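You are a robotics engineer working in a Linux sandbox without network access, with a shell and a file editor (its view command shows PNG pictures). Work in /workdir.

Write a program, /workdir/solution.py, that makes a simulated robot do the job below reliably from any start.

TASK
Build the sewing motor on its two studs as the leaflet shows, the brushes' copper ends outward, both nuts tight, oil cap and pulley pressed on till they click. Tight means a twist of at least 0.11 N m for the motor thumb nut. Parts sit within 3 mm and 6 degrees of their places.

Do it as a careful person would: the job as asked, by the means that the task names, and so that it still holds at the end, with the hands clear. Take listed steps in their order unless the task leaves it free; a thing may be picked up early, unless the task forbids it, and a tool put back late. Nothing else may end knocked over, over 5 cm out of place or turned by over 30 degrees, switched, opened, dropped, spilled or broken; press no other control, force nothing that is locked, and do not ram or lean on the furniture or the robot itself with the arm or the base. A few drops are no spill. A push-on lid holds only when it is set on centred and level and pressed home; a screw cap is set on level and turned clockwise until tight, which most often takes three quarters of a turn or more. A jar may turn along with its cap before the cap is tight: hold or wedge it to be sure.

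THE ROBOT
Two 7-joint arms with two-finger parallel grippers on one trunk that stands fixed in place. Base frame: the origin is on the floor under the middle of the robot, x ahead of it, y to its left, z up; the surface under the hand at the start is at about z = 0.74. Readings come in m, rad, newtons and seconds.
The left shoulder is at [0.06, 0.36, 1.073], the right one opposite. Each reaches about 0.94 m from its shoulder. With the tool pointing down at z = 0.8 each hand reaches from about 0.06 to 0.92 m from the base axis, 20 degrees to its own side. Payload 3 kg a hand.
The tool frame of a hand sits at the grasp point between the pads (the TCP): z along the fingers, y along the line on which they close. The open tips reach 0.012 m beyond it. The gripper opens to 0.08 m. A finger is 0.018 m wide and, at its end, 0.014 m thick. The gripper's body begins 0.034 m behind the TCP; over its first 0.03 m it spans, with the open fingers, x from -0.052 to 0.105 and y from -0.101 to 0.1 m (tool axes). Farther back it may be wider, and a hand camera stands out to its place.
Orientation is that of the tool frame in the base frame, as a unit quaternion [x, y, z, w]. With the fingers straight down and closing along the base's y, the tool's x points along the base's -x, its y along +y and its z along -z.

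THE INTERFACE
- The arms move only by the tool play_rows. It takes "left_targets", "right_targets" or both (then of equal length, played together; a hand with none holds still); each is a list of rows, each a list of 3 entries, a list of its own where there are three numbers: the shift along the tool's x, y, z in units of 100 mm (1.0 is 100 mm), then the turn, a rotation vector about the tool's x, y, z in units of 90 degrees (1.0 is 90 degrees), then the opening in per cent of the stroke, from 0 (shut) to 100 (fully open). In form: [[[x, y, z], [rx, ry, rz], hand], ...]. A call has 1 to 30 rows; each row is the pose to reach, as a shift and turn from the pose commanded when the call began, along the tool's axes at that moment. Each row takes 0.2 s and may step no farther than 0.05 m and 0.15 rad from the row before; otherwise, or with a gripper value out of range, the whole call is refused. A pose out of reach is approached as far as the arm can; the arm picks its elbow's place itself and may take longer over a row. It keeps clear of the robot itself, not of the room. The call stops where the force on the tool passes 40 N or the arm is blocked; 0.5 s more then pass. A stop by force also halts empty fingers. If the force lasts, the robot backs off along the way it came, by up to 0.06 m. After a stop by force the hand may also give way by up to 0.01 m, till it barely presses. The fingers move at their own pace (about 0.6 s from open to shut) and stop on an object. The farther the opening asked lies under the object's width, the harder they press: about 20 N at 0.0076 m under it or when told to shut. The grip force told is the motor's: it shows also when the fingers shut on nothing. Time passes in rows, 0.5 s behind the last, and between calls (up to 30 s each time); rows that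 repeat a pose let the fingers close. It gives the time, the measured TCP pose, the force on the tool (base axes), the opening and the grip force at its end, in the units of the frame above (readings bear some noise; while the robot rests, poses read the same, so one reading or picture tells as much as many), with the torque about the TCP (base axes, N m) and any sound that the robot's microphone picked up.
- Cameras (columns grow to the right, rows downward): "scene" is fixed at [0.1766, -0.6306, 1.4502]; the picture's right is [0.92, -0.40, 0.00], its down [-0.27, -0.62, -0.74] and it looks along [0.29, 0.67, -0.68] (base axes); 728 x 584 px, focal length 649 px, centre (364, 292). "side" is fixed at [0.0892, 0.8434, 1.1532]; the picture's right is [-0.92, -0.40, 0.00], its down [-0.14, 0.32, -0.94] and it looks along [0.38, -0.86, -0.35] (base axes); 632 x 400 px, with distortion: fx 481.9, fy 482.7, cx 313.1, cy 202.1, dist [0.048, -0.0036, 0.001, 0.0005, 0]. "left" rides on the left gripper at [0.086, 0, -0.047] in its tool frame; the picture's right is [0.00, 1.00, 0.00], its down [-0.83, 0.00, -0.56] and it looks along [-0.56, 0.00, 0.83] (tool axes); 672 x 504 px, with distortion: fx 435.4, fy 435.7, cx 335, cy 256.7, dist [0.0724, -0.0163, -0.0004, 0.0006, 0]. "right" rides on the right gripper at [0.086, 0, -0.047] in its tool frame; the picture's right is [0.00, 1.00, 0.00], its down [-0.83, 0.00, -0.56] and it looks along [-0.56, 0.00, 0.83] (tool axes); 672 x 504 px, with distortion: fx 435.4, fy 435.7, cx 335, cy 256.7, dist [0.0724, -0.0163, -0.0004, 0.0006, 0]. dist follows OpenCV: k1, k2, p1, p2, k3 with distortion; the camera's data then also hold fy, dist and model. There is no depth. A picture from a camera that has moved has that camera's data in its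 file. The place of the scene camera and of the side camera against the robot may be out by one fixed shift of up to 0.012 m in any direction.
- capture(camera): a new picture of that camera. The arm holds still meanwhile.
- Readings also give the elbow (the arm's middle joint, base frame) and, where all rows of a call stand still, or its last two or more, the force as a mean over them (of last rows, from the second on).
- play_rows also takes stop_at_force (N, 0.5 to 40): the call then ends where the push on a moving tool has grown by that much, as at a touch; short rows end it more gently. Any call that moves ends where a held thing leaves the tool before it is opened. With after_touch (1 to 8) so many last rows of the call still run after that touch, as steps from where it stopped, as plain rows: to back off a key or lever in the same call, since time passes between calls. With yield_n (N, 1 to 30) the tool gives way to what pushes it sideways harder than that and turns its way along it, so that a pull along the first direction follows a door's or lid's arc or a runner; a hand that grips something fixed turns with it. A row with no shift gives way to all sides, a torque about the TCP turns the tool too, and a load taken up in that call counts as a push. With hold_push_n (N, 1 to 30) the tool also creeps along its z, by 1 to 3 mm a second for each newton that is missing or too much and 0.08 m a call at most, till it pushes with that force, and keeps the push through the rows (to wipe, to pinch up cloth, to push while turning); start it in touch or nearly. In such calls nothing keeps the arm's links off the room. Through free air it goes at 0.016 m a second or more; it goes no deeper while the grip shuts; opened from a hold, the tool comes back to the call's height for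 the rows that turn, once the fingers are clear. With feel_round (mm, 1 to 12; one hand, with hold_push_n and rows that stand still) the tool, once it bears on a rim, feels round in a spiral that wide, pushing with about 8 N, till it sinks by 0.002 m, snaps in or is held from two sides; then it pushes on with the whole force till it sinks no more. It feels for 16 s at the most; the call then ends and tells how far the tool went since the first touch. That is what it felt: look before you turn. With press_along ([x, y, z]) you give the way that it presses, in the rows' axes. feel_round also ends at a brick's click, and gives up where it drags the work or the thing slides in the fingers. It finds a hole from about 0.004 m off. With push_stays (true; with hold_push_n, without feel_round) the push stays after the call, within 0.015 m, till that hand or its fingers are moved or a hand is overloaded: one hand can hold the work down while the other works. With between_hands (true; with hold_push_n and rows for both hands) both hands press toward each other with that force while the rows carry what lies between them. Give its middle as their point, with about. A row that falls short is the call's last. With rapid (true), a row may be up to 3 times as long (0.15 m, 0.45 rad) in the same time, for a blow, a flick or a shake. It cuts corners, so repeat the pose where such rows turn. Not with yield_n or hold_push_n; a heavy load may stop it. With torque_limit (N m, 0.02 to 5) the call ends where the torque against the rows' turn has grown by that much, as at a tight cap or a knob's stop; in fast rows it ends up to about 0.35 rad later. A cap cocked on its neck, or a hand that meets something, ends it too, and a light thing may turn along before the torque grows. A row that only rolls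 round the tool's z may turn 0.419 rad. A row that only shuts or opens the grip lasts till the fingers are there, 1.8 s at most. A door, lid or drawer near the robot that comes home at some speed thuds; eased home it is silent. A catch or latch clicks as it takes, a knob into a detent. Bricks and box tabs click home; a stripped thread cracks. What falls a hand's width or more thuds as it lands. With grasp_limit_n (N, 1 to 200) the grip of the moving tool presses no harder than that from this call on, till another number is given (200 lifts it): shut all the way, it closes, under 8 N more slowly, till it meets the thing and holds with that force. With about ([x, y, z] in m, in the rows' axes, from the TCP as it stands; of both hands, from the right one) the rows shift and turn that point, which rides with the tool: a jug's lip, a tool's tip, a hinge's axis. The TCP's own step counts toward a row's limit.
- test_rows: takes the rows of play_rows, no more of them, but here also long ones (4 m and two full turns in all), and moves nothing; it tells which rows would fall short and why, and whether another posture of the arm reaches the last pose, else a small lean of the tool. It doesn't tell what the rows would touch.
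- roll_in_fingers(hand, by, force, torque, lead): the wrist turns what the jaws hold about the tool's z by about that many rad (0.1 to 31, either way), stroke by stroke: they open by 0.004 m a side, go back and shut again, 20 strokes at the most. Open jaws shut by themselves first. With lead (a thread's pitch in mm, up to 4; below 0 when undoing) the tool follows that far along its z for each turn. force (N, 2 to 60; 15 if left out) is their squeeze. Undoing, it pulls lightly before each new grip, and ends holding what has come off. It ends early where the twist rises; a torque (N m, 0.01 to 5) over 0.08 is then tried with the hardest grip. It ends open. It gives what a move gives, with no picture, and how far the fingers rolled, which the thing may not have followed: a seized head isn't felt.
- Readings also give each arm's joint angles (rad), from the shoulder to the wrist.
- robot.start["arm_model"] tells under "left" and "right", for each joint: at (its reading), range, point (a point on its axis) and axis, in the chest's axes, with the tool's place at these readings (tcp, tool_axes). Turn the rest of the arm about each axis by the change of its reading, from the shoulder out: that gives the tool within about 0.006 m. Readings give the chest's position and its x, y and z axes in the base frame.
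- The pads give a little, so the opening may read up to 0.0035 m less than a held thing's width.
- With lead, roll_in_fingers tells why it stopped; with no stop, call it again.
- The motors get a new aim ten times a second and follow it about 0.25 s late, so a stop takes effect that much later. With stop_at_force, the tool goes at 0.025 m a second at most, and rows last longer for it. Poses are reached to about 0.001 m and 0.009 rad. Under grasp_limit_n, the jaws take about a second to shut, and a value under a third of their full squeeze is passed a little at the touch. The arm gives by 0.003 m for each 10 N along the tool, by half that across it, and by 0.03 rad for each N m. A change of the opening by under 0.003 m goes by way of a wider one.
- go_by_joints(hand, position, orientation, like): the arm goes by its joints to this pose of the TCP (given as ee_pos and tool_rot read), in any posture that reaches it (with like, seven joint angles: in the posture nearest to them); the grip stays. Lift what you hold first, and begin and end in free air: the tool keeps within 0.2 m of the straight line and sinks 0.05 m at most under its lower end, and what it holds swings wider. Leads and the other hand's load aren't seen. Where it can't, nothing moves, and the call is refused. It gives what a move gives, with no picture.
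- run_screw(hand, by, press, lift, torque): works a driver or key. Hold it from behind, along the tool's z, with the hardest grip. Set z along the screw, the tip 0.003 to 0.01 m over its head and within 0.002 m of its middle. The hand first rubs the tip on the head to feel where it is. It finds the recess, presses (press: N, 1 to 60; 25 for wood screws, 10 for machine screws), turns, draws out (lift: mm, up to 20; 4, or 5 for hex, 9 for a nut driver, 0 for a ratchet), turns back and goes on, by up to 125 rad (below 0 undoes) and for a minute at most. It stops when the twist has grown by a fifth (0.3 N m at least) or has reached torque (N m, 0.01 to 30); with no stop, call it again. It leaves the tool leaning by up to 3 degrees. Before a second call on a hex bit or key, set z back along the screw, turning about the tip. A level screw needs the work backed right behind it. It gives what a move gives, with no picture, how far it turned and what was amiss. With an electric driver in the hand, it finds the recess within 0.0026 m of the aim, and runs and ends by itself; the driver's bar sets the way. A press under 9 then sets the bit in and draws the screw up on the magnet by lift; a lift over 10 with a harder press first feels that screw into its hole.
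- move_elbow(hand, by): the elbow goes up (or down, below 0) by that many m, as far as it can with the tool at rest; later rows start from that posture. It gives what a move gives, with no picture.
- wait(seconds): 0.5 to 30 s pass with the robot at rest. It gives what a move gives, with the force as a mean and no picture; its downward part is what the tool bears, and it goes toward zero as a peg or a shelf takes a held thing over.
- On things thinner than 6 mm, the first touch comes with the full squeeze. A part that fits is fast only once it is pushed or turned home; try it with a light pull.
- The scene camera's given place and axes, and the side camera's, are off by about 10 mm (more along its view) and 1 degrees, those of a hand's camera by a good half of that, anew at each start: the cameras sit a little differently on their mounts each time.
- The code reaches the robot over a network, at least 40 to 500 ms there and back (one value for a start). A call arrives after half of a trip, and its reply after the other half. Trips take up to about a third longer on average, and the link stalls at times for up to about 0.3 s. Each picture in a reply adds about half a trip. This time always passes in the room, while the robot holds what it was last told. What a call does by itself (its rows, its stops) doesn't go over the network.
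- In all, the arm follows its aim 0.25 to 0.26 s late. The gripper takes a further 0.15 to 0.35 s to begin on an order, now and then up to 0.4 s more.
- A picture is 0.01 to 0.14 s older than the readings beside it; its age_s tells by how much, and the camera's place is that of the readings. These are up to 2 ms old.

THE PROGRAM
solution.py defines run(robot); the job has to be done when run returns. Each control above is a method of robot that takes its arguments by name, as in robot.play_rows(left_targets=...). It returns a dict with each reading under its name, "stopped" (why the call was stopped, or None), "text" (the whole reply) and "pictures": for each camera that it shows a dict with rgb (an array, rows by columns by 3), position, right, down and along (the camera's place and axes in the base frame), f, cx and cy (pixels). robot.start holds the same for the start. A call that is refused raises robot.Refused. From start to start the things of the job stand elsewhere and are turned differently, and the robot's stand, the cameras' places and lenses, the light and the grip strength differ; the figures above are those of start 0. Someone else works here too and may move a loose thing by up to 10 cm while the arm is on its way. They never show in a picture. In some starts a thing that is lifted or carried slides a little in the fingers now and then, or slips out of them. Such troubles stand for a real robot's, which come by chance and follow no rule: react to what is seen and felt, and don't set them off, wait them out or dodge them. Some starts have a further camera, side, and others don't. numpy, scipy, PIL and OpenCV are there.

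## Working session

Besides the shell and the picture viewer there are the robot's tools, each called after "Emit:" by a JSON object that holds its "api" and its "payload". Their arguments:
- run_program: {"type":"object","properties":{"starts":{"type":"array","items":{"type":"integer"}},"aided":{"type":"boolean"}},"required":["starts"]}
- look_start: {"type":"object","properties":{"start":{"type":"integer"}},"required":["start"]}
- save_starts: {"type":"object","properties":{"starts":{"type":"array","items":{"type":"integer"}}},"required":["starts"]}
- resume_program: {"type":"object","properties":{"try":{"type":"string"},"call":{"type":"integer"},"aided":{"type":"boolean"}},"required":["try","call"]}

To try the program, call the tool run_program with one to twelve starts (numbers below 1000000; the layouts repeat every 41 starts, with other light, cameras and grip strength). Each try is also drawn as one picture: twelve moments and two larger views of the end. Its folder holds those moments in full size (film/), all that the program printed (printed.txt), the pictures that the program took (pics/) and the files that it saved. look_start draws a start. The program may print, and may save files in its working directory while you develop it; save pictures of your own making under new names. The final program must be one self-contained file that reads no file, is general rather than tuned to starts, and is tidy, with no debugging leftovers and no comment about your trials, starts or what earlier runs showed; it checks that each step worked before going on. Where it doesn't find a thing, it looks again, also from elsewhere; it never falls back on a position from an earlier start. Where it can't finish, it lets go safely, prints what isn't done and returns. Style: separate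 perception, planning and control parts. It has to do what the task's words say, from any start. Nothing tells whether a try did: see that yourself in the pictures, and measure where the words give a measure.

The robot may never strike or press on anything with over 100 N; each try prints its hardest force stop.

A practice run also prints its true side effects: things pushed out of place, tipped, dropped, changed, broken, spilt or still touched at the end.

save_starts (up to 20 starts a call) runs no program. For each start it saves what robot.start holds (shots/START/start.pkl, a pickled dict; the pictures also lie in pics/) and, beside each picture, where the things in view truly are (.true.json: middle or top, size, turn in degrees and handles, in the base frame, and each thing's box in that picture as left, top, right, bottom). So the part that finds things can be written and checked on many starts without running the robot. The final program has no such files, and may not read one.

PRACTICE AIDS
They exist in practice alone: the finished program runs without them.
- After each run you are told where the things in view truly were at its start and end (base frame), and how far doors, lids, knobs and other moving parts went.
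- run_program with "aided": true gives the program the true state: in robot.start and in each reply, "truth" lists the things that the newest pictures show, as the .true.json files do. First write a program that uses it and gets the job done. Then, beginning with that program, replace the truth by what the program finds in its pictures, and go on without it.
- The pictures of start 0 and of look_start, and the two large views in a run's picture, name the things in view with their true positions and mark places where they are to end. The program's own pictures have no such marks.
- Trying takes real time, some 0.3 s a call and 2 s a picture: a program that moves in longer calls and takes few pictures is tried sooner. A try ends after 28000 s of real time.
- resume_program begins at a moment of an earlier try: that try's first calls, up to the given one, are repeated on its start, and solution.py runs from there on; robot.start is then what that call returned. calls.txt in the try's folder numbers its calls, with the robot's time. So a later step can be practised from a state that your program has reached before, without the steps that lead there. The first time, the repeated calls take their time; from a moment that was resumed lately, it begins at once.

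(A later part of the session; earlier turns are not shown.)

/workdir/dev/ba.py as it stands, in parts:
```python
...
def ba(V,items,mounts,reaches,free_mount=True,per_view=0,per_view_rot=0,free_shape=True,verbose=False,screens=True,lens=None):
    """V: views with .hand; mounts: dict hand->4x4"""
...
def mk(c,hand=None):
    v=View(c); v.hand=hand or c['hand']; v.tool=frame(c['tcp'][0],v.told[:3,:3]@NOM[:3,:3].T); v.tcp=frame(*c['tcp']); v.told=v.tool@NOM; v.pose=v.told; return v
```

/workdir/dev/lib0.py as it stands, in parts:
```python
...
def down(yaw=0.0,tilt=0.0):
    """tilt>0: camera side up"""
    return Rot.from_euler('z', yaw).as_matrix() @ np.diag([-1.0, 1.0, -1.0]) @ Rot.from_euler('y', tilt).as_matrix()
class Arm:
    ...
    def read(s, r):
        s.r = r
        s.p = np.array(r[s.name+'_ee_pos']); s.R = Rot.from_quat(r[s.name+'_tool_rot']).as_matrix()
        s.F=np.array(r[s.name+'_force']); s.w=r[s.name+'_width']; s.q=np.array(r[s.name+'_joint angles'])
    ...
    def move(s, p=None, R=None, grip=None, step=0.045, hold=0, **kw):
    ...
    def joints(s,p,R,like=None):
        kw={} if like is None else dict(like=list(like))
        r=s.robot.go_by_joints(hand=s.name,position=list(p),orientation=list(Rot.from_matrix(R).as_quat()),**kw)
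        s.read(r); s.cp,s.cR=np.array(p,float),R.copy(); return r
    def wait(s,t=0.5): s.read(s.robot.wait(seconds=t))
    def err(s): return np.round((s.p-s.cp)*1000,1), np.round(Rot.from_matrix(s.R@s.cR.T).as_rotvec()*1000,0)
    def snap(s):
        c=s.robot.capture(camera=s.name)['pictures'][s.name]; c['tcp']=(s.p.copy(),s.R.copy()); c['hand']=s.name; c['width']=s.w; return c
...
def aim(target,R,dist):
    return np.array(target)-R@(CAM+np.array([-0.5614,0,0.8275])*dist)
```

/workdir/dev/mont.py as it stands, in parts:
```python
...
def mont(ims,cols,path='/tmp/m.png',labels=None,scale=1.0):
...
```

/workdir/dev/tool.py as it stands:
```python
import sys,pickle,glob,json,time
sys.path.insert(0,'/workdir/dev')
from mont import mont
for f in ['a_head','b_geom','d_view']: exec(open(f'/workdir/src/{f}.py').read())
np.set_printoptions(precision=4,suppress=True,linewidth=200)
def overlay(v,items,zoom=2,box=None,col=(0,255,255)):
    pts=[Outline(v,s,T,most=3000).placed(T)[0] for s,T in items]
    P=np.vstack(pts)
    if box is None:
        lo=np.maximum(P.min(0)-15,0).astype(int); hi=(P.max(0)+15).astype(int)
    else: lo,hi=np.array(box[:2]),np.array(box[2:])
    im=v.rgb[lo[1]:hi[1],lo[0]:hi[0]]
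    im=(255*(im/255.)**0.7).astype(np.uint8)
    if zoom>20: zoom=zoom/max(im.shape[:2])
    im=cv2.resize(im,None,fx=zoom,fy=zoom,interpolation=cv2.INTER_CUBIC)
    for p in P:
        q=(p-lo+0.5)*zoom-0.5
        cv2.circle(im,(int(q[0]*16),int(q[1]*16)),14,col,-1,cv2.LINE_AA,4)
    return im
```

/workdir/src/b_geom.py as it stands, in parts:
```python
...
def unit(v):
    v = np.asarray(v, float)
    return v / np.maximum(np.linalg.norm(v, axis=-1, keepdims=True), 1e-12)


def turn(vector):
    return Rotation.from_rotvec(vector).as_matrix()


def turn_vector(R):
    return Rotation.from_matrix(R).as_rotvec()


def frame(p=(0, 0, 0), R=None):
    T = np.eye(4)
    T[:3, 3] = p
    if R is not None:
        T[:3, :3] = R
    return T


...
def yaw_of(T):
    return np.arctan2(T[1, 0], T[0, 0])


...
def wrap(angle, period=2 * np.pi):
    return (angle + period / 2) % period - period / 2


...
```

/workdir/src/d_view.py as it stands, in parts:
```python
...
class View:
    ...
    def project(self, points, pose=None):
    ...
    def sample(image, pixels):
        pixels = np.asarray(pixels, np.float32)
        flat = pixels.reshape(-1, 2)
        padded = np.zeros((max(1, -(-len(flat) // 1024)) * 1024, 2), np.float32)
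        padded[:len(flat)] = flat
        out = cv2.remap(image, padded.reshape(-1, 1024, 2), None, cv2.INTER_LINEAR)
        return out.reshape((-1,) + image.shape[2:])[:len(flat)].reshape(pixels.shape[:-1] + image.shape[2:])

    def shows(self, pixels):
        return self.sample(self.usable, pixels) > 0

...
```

View /tmp/m.png

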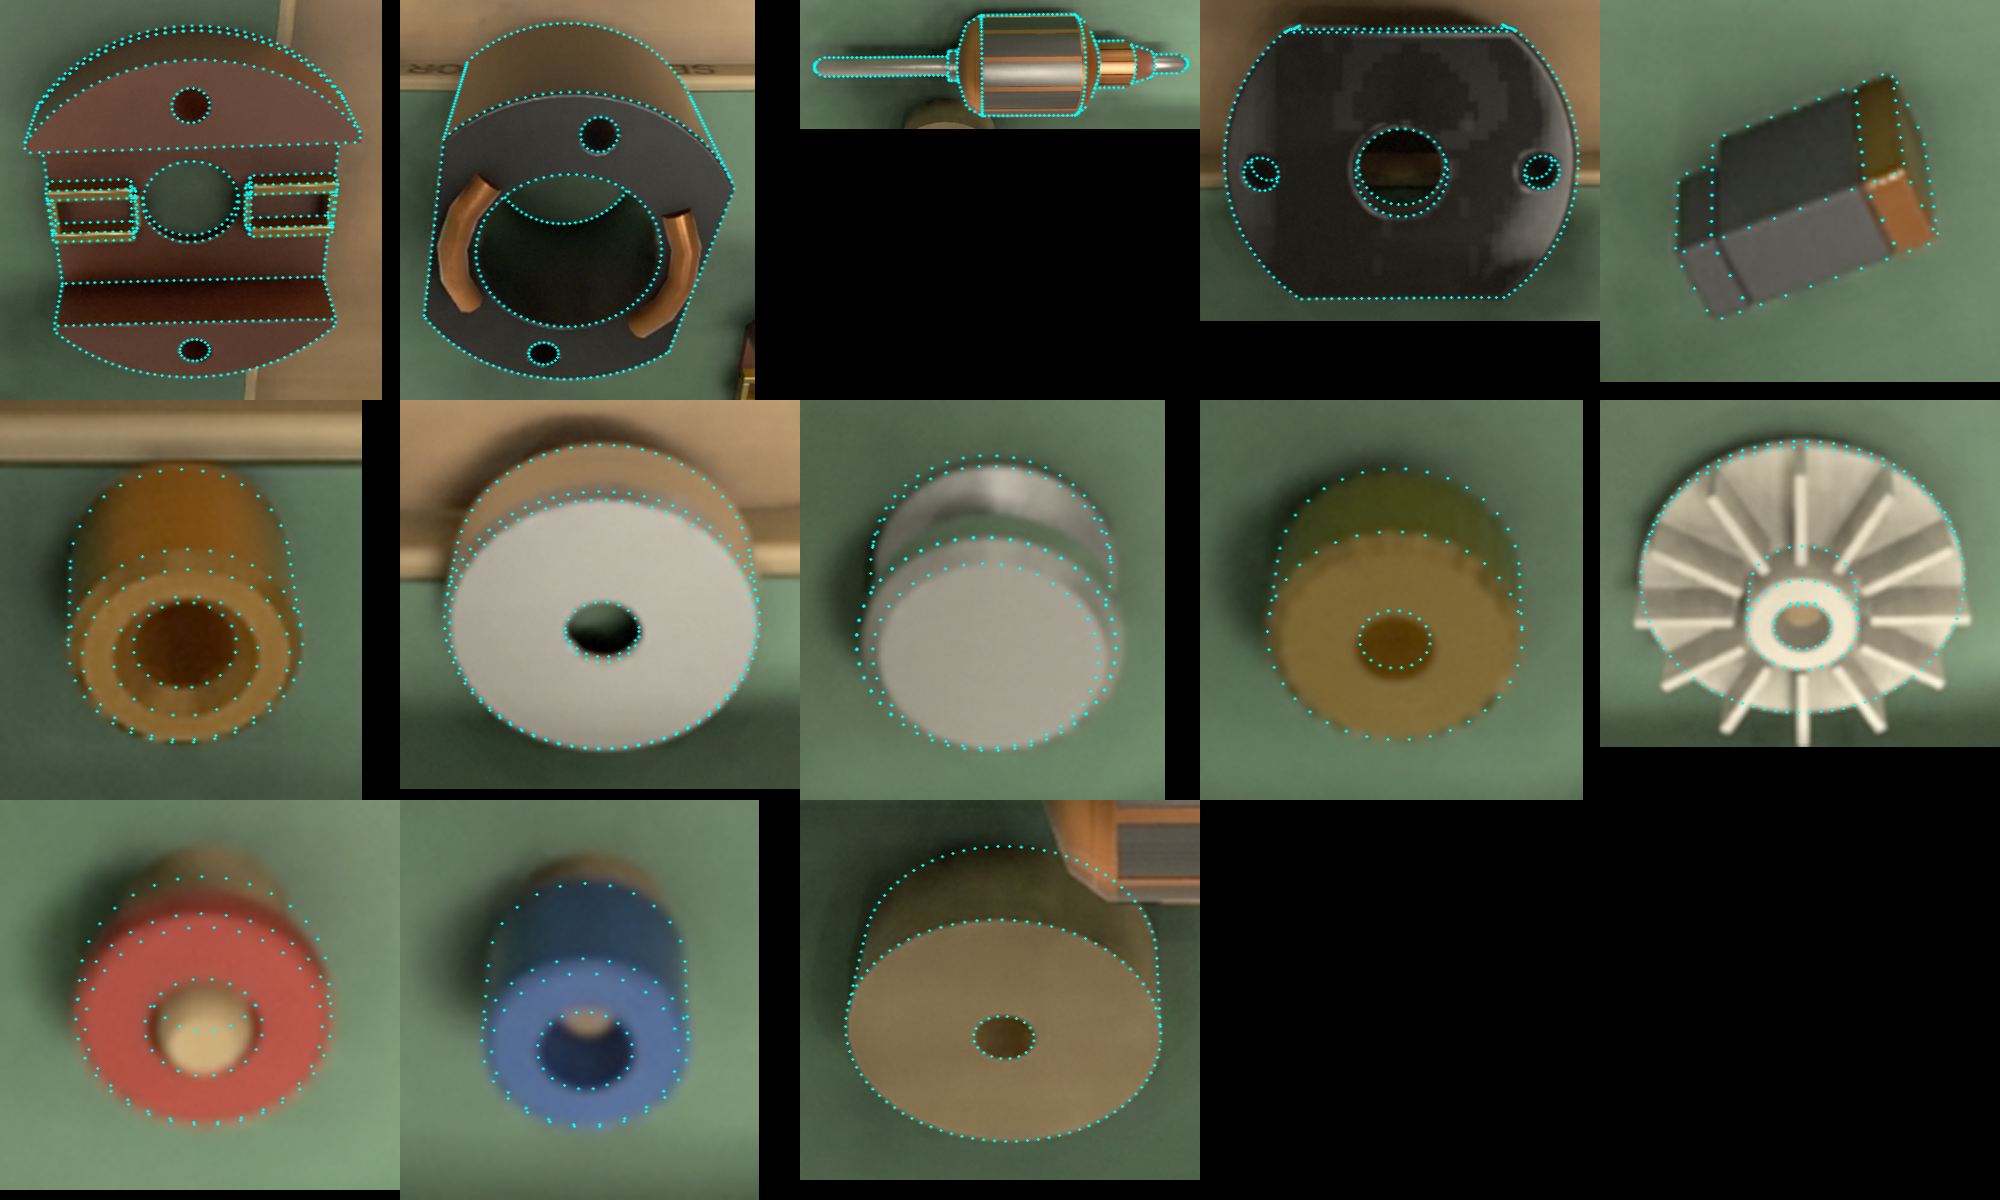

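```bash
cd /workdir; cat > src/f_kin.py <<'E'


# ======================================================================================
# Planning: reach
# ======================================================================================

def grip_axes(heading, lean=0.0):
    """Tool axes with the fingers down and the camera towards heading; a lean raises the camera's side."""
    return turn(Z * heading) @ turn(Y * -lean) @ np.diag([1.0, -1.0, -1.0])


class Chain:
    """The joints of one arm."""

    def __init__(self, model, chest):
        self.home = np.array(model["at"])
        self.low, self.high = np.array(model["range"]).T
        self.axes = unit(model["axis"])
        self.pivots = np.array(model["point"]) + chest
        self.tool = frame(np.array(model["tcp"]) + chest, np.array(model["tool_axes"]).T)
        self.side = np.sign(self.pivots[0, 1])
        self.cross = np.array([np.cross(np.eye(3), a) for a in self.axes])

    def links(self, Q):
        """For postures Q (n x 7): how each link has moved from the home posture (n x 7 x 4 x 4)."""
        a = (Q - self.home)[..., None, None]
        steps = np.zeros(Q.shape + (4, 4))
        steps[..., :3, :3] = np.eye(3) + np.sin(a) * self.cross + (1 - np.cos(a)) * (self.cross @ self.cross)
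        steps[..., :3, 3] = self.pivots - (steps[..., :3, :3] @ self.pivots[..., None])[..., 0]
        steps[..., 3, 3] = 1
        for k in range(1, 7):
            steps[:, k] = steps[:, k - 1] @ steps[:, k]
        return steps

    def tools(self, Q):
        return self.links(Q)[:, 6] @ self.tool

    def solve(self, poses, Q, rounds=25, ease=0.0):
        """Postures near Q that put the tool at poses, and which of them do; ease steers clear of the limits."""
        Q = np.array(Q, float)
        for k in range(rounds + 1):
            L = self.links(Q)
            T = L[:, 6] @ self.tool
            miss = np.c_[poses[:, :3, 3] - T[:, :3, 3], turn_vector(poses[:, :3, :3] @ T[:, :3, :3].transpose(0, 2, 1))]
            if k == rounds or (not ease and np.abs(miss).max() < 1e-4):
                return Q, np.abs(miss).max(1) < 1e-3
            axes = (L[..., :3, :3] @ self.axes[..., None])[..., 0]
            pivots = (L[..., :3, :3] @ self.pivots[..., None])[..., 0] + L[..., :3, 3]
            J = np.concatenate([np.cross(axes, T[:, None, :3, 3] - pivots), axes], -1)
            pull = np.zeros_like(Q)
            if ease and k < rounds - 4:
                pull = ease * (np.maximum(self.low + 0.6 - Q, 0) - np.maximum(Q - self.high + 0.6, 0))
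                pull[:, 2] -= 0.05 * ease * Q[:, 2]
            Jt = J.transpose(0, 2, 1)
            wanted = miss[..., None] - Jt @ pull[..., None]
            step = pull + (J @ np.linalg.solve(Jt @ J + 3e-4 * np.eye(6), wanted))[..., 0]
            step /= np.maximum(1, np.abs(step).max(1, keepdims=True) / 0.45)
            Q = np.clip(Q + step, self.low, self.high)

    def slack(self, Q):
        """How far the postures stay from the joints' limits and from a straight elbow."""
        return np.minimum(np.minimum(Q - self.low, self.high - Q).min(-1), Q[..., 3] - 0.45)

    def seeds(self, pose):
        """Elbow-up postures from which to look for a pose."""
        way = pose[:3, 3] - 0.2 * pose[:3, 2] - self.pivots[0]
        bearing = -self.side * np.arctan2(way[1], way[0])
        spin = wrap(bearing + self.side * (yaw_of(pose) + np.pi) + 0.8) - 0.8
        spins = [spin] + [s for s in (spin - 2 * np.pi, spin + 2 * np.pi) if self.low[6] - 0.7 < s < self.high[6] + 0.7]
        return np.clip([[bearing - swivel, 0.3, swivel, 2.0, 0, 0.8, s] for s in spins for swivel in (0, 0.9, -0.9)],
                       self.low, self.high)
E
cat > dev/lib1.py <<'E'
exec(open('/workdir/dev/lib0.py').read())
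for f in ['a_head','b_geom','f_kin']: exec(open(f'/workdir/src/{f}.py').read())
def chain(robot,h): return Chain(robot.start['arm_model'][h],np.array(robot.start['chest position']))
def ik(A,p,R):
    C=chain(A.robot,A.name); T=frame(p,R); S=np.vstack([C.seeds(T),A.q]); Q,ok=C.solve(np.tile(T,(len(S),1,1)),S,ease=0.6)
    sc=np.minimum(C.slack(Q),0.5)-0.1*np.abs(Q[:,2])-0.02*np.abs(Q-A.q).sum(1)-10*~ok
    return Q[sc.argmax()],ok[sc.argmax()]
def go(A,p,R):
    q,ok=ik(A,p,R); assert ok,(p,R)
    t=A.r['clock']; r=A.joints(p,R,q); return q,r['clock']-t
E
cat > solution.py <<'E'
exec(open('/workdir/dev/lib1.py').read())
def run(robot):
    t0=time.time()
    L=Arm(robot,'left'); R=Arm(robot,'right')
    fan=[t['centre'] for t in robot.start['truth'] if t['name']=='cooling fan'][0]
    c=np.array([fan[0]+0.01,fan[1]+0.085,0.752]); out=[]
    top=down(0,np.radians(34.2))
    for A,sg in ((L,1),(R,-1)): A.move([A.p[0]-0.05,0.3*sg,1.12])
    for A,sg in ((L,1),(R,-1)):
        for t,d in [([0.52,0.2*sg,0.752],0.5),(c+[0.02,0.11*sg,0],0.36),(c+[0.02,0.33*sg,0],0.36)]:
            q,dt=go(A,aim(t,top,d),top); e=A.err(); A.wait()
            out.append(A.snap())
            if len(out)<3: print(np.abs(q-A.q).max().round(2),round(dt,1),*e,*A.err())
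    pickle.dump(out,open('looks.pkl','wb'))
    print(time.strftime('%X'),round(time.time()-t0))
E
```

```text
(no output)
```

Emit:
{"api": "run_program", "payload": {"starts": [2,3,4,5,6,19], "aided": true}}

```text
start 2: the program ran to its end; ended at 25 s after 20 calls; force stops 0; side effects: none; picture: runs/009_start2/film.png
truly, at the start (base frame, m): lower end shield middle [0.53, 0.034, 0.825], turned -86.0 degrees; bearing bush middle [0.242, -0.029, 0.747], turned 160.0 degrees; felt oil wick middle [0.33, 0.176, 0.761], turned -90.0 degrees; bearing bush middle [0.332, -0.044, 0.759], turned 73.0 degrees; felt oil wick middle [0.33, -0.196, 0.761], turned -90.0 degrees; brush plate middle [0.334, 0.037, 0.76], turned 54.0 degrees; carbon brush middle [0.404, 0.105, 0.758], turned 34.0 degrees; carbon brush middle [0.441, 0.061, 0.758], turned 46.0 degrees; field stack middle [0.545, 0.274, 0.776], turned 18.0 degrees; armature middle [0.384, 0.226, 0.769], turned -111.0 degrees; cooling fan middle [0.41, -0.135, 0.762], turned -90.0 degrees; thrust washer middle [0.41, -0.205, 0.763], turned -90.0 degrees; upper end shield middle [0.595, -0.342, 0.76], turned 85.0 degrees; stud sleeve middle [0.33, -0.26, 0.761], turned -90.0 degrees; stud sleeve middle [0.33, -0.32, 0.761], turned -90.0 degrees; oil cap middle [0.329, -0.393, 0.757], turned 8.0 degrees
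truly, at the end (base frame, m): lower end shield middle [0.53, 0.034, 0.825], turned -86.0 degrees; bearing bush middle [0.242, -0.029, 0.747], turned 160.0 degrees; felt oil wick middle [0.33, 0.176, 0.761], turned -90.0 degrees; bearing bush middle [0.332, -0.044, 0.759], turned 73.0 degrees; felt oil wick middle [0.33, -0.196, 0.761], turned -90.0 degrees; brush plate middle [0.334, 0.037, 0.76], turned 54.0 degrees; carbon brush middle [0.404, 0.105, 0.758], turned 34.0 degrees; carbon brush middle [0.441, 0.061, 0.758], turned 46.0 degrees; field stack middle [0.545, 0.274, 0.776], turned 18.0 degrees; armature middle [0.384, 0.226, 0.769], turned -111.0 degrees; cooling fan middle [0.41, -0.135, 0.762], turned -90.0 degrees; thrust washer middle [0.41, -0.205, 0.763], turned -90.0 degrees; upper end shield middle [0.595, -0.342, 0.76], turned 85.0 degrees; stud sleeve middle [0.33, -0.26, 0.761], turned -90.0 degrees; stud sleeve middle [0.33, -0.32, 0.761], turned -90.0 degrees; oil cap middle [0.329, -0.393, 0.757], turned 8.0 degrees
0.0 4.3 [ 0.1 -0.6 -0.3] [ 2. -0. -1.] [-0.  -0.3 -0.2] [ 2. -2.  1.]
0.01 1.9 [-0.5 -0.8 -0.1] [ 2. -0.  1.] [-0.3 -0.3  0.1] [ 1. -0.  2.]
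19:06:41 51

start 3: the program ran to its end; ended at 24 s after 20 calls; force stops 0; side effects: none; picture: runs/009_start3/film.png
truly, at the start (base frame, m): lower end shield middle [0.336, -0.004, 0.825], turned -16.0 degrees; bearing bush middle [0.284, -0.113, 0.759], turned 43.0 degrees; felt oil wick middle [0.33, 0.176, 0.761], turned -90.0 degrees; bearing bush middle [0.471, 0.171, 0.759], turned 29.0 degrees; felt oil wick middle [0.33, -0.196, 0.761], turned -90.0 degrees; brush plate middle [0.445, 0.346, 0.76], turned -95.0 degrees; carbon brush middle [0.243, 0.169, 0.746], turned 103.0 degrees; carbon brush middle [0.543, 0.045, 0.758], turned -9.0 degrees; field stack middle [0.482, -0.026, 0.776], turned 72.0 degrees; armature middle [0.519, 0.31, 0.77], turned -96.0 degrees; cooling fan middle [0.41, -0.135, 0.762], turned -90.0 degrees; thrust washer middle [0.41, -0.205, 0.763], turned -90.0 degrees; upper end shield middle [0.528, -0.14, 0.764], turned 95.0 degrees; stud sleeve middle [0.33, -0.26, 0.761], turned -90.0 degrees; stud sleeve middle [0.33, -0.32, 0.761], turned -90.0 degrees; oil cap middle [0.254, -0.34, 0.751], turned -69.0 degrees
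truly, at the end (base frame, m): lower end shield middle [0.336, -0.004, 0.825], turned -16.0 degrees; bearing bush middle [0.284, -0.113, 0.759], turned 43.0 degrees; felt oil wick middle [0.33, 0.176, 0.761], turned -90.0 degrees; bearing bush middle [0.471, 0.171, 0.759], turned 29.0 degrees; felt oil wick middle [0.33, -0.196, 0.761], turned -90.0 degrees; brush plate middle [0.445, 0.346, 0.76], turned -95.0 degrees; carbon brush middle [0.243, 0.169, 0.746], turned 103.0 degrees; carbon brush middle [0.543, 0.045, 0.758], turned -9.0 degrees; field stack middle [0.482, -0.026, 0.776], turned 72.0 degrees; armature middle [0.519, 0.31, 0.77], turned -96.0 degrees; cooling fan middle [0.41, -0.135, 0.762], turned -90.0 degrees; thrust washer middle [0.41, -0.205, 0.763], turned -90.0 degrees; upper end shield middle [0.528, -0.14, 0.764], turned 95.0 degrees; stud sleeve middle [0.33, -0.26, 0.761], turned -90.0 degrees; stud sleeve middle [0.33, -0.32, 0.761], turned -90.0 degrees; oil cap middle [0.254, -0.34, 0.751], turned -69.0 degrees
0.01 3.6 [-0.1  0.2  0.1] [-2. -0. -1.] [-0.   0.4  0.2] [-2. -0. -1.]
0.01 2.0 [-0.4 -0.1 -0.1] [-2. -2. -1.] [-0.5 -0.3  0. ] [-2. -4.  1.]
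19:05:44 49

start 4: the program ran to its end; ended at 27 s after 20 calls; force stops 0; side effects: none; picture: runs/009_start4/film.png
truly, at the start (base frame, m): lower end shield middle [0.479, 0.072, 0.825], turned -36.0 degrees; bearing bush middle [0.338, 0.501, 0.748], turned 180.0 degrees; felt oil wick middle [0.33, 0.276, 0.761], turned -90.0 degrees; bearing bush middle [0.237, 0.274, 0.747], turned -26.0 degrees; felt oil wick middle [0.33, -0.096, 0.761], turned -90.0 degrees; brush plate middle [0.482, -0.08, 0.76], turned -82.0 degrees; carbon brush middle [0.291, 0.136, 0.758], turned -111.0 degrees; carbon brush middle [0.464, 0.425, 0.758], turned 72.0 degrees; field stack middle [0.401, 0.216, 0.776], turned 129.0 degrees; armature middle [0.413, 0.406, 0.769], turned -34.0 degrees; cooling fan middle [0.41, -0.035, 0.762], turned -90.0 degrees; thrust washer middle [0.41, -0.105, 0.763], turned -90.0 degrees; upper end shield middle [0.595, -0.232, 0.76], turned 126.0 degrees; stud sleeve middle [0.33, -0.16, 0.761], turned -90.0 degrees; stud sleeve middle [0.33, -0.22, 0.761], turned -90.0 degrees; oil cap middle [0.369, 0.037, 0.757], turned 139.0 degrees
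truly, at the end (base frame, m): lower end shield middle [0.479, 0.072, 0.825], turned -36.0 degrees; bearing bush middle [0.338, 0.501, 0.748], turned 180.0 degrees; felt oil wick middle [0.33, 0.276, 0.761], turned -90.0 degrees; bearing bush middle [0.237, 0.274, 0.747], turned -26.0 degrees; felt oil wick middle [0.33, -0.096, 0.761], turned -90.0 degrees; brush plate middle [0.482, -0.08, 0.76], turned -82.0 degrees; carbon brush middle [0.291, 0.136, 0.758], turned -111.0 degrees; carbon brush middle [0.464, 0.425, 0.758], turned 72.0 degrees; field stack middle [0.401, 0.216, 0.776], turned 129.0 degrees; armature middle [0.413, 0.406, 0.769], turned -34.0 degrees; cooling fan middle [0.41, -0.035, 0.762], turned -90.0 degrees; thrust washer middle [0.41, -0.105, 0.763], turned -90.0 degrees; upper end shield middle [0.595, -0.232, 0.76], turned 126.0 degrees; stud sleeve middle [0.33, -0.16, 0.761], turned -90.0 degrees; stud sleeve middle [0.33, -0.22, 0.761], turned -90.0 degrees; oil cap middle [0.369, 0.037, 0.757], turned 139.0 degrees
0.07 4.4 [-0.  -0.3  0.1] [ 1.  2. -2.] [0.1 0.  0.1] [ 1.  4. -3.]
0.04 2.4 [-0.5  0.   0. ] [-5. -0. -3.] [-0.2  0.1  0.1] [-5. -0. -3.]
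19:05:49 54

start 5: the program ran to its end; ended at 31 s after 20 calls; force stops 0; side effects: none; picture: runs/009_start5/film.png
truly, at the start (base frame, m): lower end shield middle [0.416, 0.08, 0.825], turned 29.0 degrees; bearing bush middle [0.513, 0.303, 0.759], turned 23.0 degrees; felt oil wick middle [0.33, 0.276, 0.761], turned -90.0 degrees; bearing bush middle [0.454, -0.017, 0.759], turned -23.0 degrees; felt oil wick middle [0.33, -0.096, 0.761], turned -90.0 degrees; brush plate middle [0.259, 0.426, 0.757], turned 23.0 degrees; carbon brush middle [0.506, 0.335, 0.758], turned -57.0 degrees; carbon brush middle [0.362, 0.473, 0.758], turned -46.0 degrees; field stack middle [0.255, 0.162, 0.773], turned 155.0 degrees; armature middle [0.474, 0.442, 0.769], turned 146.0 degrees; cooling fan middle [0.41, -0.035, 0.762], turned -90.0 degrees; thrust washer middle [0.41, -0.105, 0.763], turned -90.0 degrees; upper end shield middle [0.419, -0.196, 0.764], turned -90.0 degrees; stud sleeve middle [0.33, -0.16, 0.761], turned -90.0 degrees; stud sleeve middle [0.33, -0.22, 0.761], turned -90.0 degrees; oil cap middle [0.365, -0.305, 0.757], turned 106.0 degrees
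truly, at the end (base frame, m): lower end shield middle [0.416, 0.08, 0.825], turned 29.0 degrees; bearing bush middle [0.513, 0.303, 0.759], turned 23.0 degrees; felt oil wick middle [0.33, 0.276, 0.761], turned -90.0 degrees; bearing bush middle [0.454, -0.017, 0.759], turned -23.0 degrees; felt oil wick middle [0.33, -0.096, 0.761], turned -90.0 degrees; brush plate middle [0.259, 0.426, 0.757], turned 23.0 degrees; carbon brush middle [0.506, 0.335, 0.758], turned -57.0 degrees; carbon brush middle [0.362, 0.473, 0.758], turned -46.0 degrees; field stack middle [0.255, 0.162, 0.773], turned 155.0 degrees; armature middle [0.474, 0.442, 0.769], turned 146.0 degrees; cooling fan middle [0.41, -0.035, 0.762], turned -90.0 degrees; thrust washer middle [0.41, -0.105, 0.763], turned -90.0 degrees; upper end shield middle [0.419, -0.196, 0.764], turned -90.0 degrees; stud sleeve middle [0.33, -0.16, 0.761], turned -90.0 degrees; stud sleeve middle [0.33, -0.22, 0.761], turned -90.0 degrees; oil cap middle [0.365, -0.305, 0.757], turned 106.0 degrees
0.01 4.6 [ 0.1  0.  -0.1] [-3.  2.  3.] [-0.  -0.4  0.2] [-3. -0.  3.]
0.04 2.8 [-0.1 -0.1  0.3] [ 1.  2. -4.] [0.1 0.  0.5] [-1. -0. -4.]
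19:06:47 60

start 6: the program ran to its end; ended at 30 s after 20 calls; force stops 0; side effects: none; picture: runs/009_start6/film.png
truly, at the start (base frame, m): lower end shield middle [0.521, 0.036, 0.825], turned -14.0 degrees; bearing bush middle [0.448, 0.275, 0.759], turned 151.0 degrees; felt oil wick middle [0.38, 0.176, 0.761], turned -90.0 degrees; bearing bush middle [0.365, -0.355, 0.759], turned 150.0 degrees; felt oil wick middle [0.38, -0.196, 0.761], turned -90.0 degrees; brush plate middle [0.386, 0.339, 0.76], turned 176.0 degrees; carbon brush middle [0.527, 0.302, 0.758], turned -4.0 degrees; carbon brush middle [0.321, 0.252, 0.758], turned -37.0 degrees; field stack middle [0.567, 0.173, 0.776], turned -84.0 degrees; armature middle [0.362, -0.026, 0.769], turned 170.0 degrees; cooling fan middle [0.46, -0.135, 0.762], turned -90.0 degrees; thrust washer middle [0.46, -0.205, 0.763], turned -90.0 degrees; upper end shield middle [0.517, -0.315, 0.764], turned 46.0 degrees; stud sleeve middle [0.38, -0.26, 0.761], turned -90.0 degrees; stud sleeve middle [0.38, -0.32, 0.761], turned -90.0 degrees; oil cap middle [0.314, -0.212, 0.754], turned 16.0 degrees
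truly, at the end (base frame, m): lower end shield middle [0.521, 0.036, 0.825], turned -14.0 degrees; bearing bush middle [0.448, 0.275, 0.759], turned 151.0 degrees; felt oil wick middle [0.38, 0.176, 0.761], turned -90.0 degrees; bearing bush middle [0.365, -0.355, 0.759], turned 150.0 degrees; felt oil wick middle [0.38, -0.196, 0.761], turned -90.0 degrees; brush plate middle [0.386, 0.339, 0.76], turned 176.0 degrees; carbon brush middle [0.527, 0.302, 0.758], turned -4.0 degrees; carbon brush middle [0.321, 0.252, 0.758], turned -37.0 degrees; field stack middle [0.567, 0.173, 0.776], turned -84.0 degrees; armature middle [0.362, -0.026, 0.769], turned 170.0 degrees; cooling fan middle [0.46, -0.135, 0.762], turned -90.0 degrees; thrust washer middle [0.46, -0.205, 0.763], turned -90.0 degrees; upper end shield middle [0.517, -0.315, 0.764], turned 46.0 degrees; stud sleeve middle [0.38, -0.26, 0.761], turned -90.0 degrees; stud sleeve middle [0.38, -0.32, 0.761], turned -90.0 degrees; oil cap middle [0.314, -0.212, 0.754], turned 16.0 degrees
0.01 4.3 [-0.4 -0.2 -0.6] [ 1. -2. -2.] [-0.4 -0.1 -0.4] [ 1. -2. -2.]
0.06 2.2 [0.1 0.  0.5] [ 4.  2. -1.] [0.  0.1 0. ] [ 0. -0.  0.]
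19:05:52 57

start 19: the program ran to its end; ended at 23 s after 20 calls; force stops 0; side effects: none; picture: runs/009_start19/film.png
truly, at the start (base frame, m): lower end shield middle [0.387, 0.068, 0.825], turned 70.0 degrees; bearing bush middle [0.289, -0.053, 0.759], turned -101.0 degrees; felt oil wick middle [0.33, 0.226, 0.761], turned -90.0 degrees; bearing bush middle [0.531, 0.141, 0.759], turned -101.0 degrees; felt oil wick middle [0.33, -0.146, 0.761], turned -90.0 degrees; brush plate middle [0.441, 0.232, 0.76], turned -100.0 degrees; carbon brush middle [0.382, 0.179, 0.758], turned -158.0 degrees; carbon brush middle [0.249, 0.161, 0.743], turned 46.0 degrees; field stack middle [0.49, 0.389, 0.776], turned -7.0 degrees; armature middle [0.352, 0.375, 0.769], turned 63.0 degrees; cooling fan middle [0.41, -0.085, 0.762], turned -90.0 degrees; thrust washer middle [0.41, -0.155, 0.763], turned -90.0 degrees; upper end shield middle [0.578, -0.275, 0.764], turned -136.0 degrees; stud sleeve middle [0.33, -0.21, 0.761], turned -90.0 degrees; stud sleeve middle [0.33, -0.27, 0.761], turned -90.0 degrees; oil cap middle [0.468, -0.157, 0.757], turned 75.0 degrees
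truly, at the end (base frame, m): lower end shield middle [0.387, 0.068, 0.825], turned 70.0 degrees; bearing bush middle [0.289, -0.053, 0.759], turned -101.0 degrees; felt oil wick middle [0.33, 0.226, 0.761], turned -90.0 degrees; bearing bush middle [0.531, 0.141, 0.759], turned -101.0 degrees; felt oil wick middle [0.33, -0.146, 0.761], turned -90.0 degrees; brush plate middle [0.441, 0.232, 0.76], turned -100.0 degrees; carbon brush middle [0.382, 0.179, 0.758], turned -158.0 degrees; carbon brush middle [0.249, 0.161, 0.743], turned 46.0 degrees; field stack middle [0.49, 0.389, 0.776], turned -7.0 degrees; armature middle [0.352, 0.375, 0.769], turned 63.0 degrees; cooling fan middle [0.41, -0.085, 0.762], turned -90.0 degrees; thrust washer middle [0.41, -0.155, 0.763], turned -90.0 degrees; upper end shield middle [0.578, -0.275, 0.764], turned -136.0 degrees; stud sleeve middle [0.33, -0.21, 0.761], turned -90.0 degrees; stud sleeve middle [0.33, -0.27, 0.761], turned -90.0 degrees; oil cap middle [0.468, -0.157, 0.757], turned 75.0 degrees
0.02 4.3 [ 0.3 -0.6 -0.5] [-3. -4. -1.] [ 0.3 -0.2 -0.2] [-3. -4. -1.]
0.07 1.9 [-0.4 -0.6  0.1] [ 3. -0. -3.] [-0.1 -0.3  0.3] [ 2. -0. -1.]
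19:05:46 51
```

```bash
cd /workdir; python3 -c "
exec(open('dev/ba.py').read())
rows=[]
for s in (2,3,4,5,6,19):
    o=pickle.load(open(f'runs/009_start{s}/looks.pkl','rb')); V=[mk(c) for c in o]
    fan=[t for t in json.load(open(f'shots/{s}/pics/000_scene.true.json'))['things'] if t['name']=='cooling fan']
    fan=fan[0]['centre'] if fan else {3:[0.41,-0.135]}[s]
    c=np.array([fan[0]+0.01,fan[1]+0.085])
    gx,gy=np.meshgrid(np.arange(0.40,-0.28,-0.0014),np.arange(0.66,-0.66,-0.0014),indexing='ij')
    P=np.dstack([gx+c[0],gy+c[1],0*gx+0.752]); im=np.zeros(gx.shape+(3,),np.uint8); best=np.full(gx.shape,9.)
    for v in V:
        v.usable[420:,:190]=0; v.usable[420:,480:]=0
        px=v.project(P); d=np.linalg.norm(P-v.eye,axis=2)+9*~v.shows(px); m=d<best; im[m]=v.sample(v.rgb,px)[m]; best=np.minimum(best,d)
    rows.append(im)
mont(rows,2,labels=[2,3,4,5,6,19])
"
```

```text
(no output)
```

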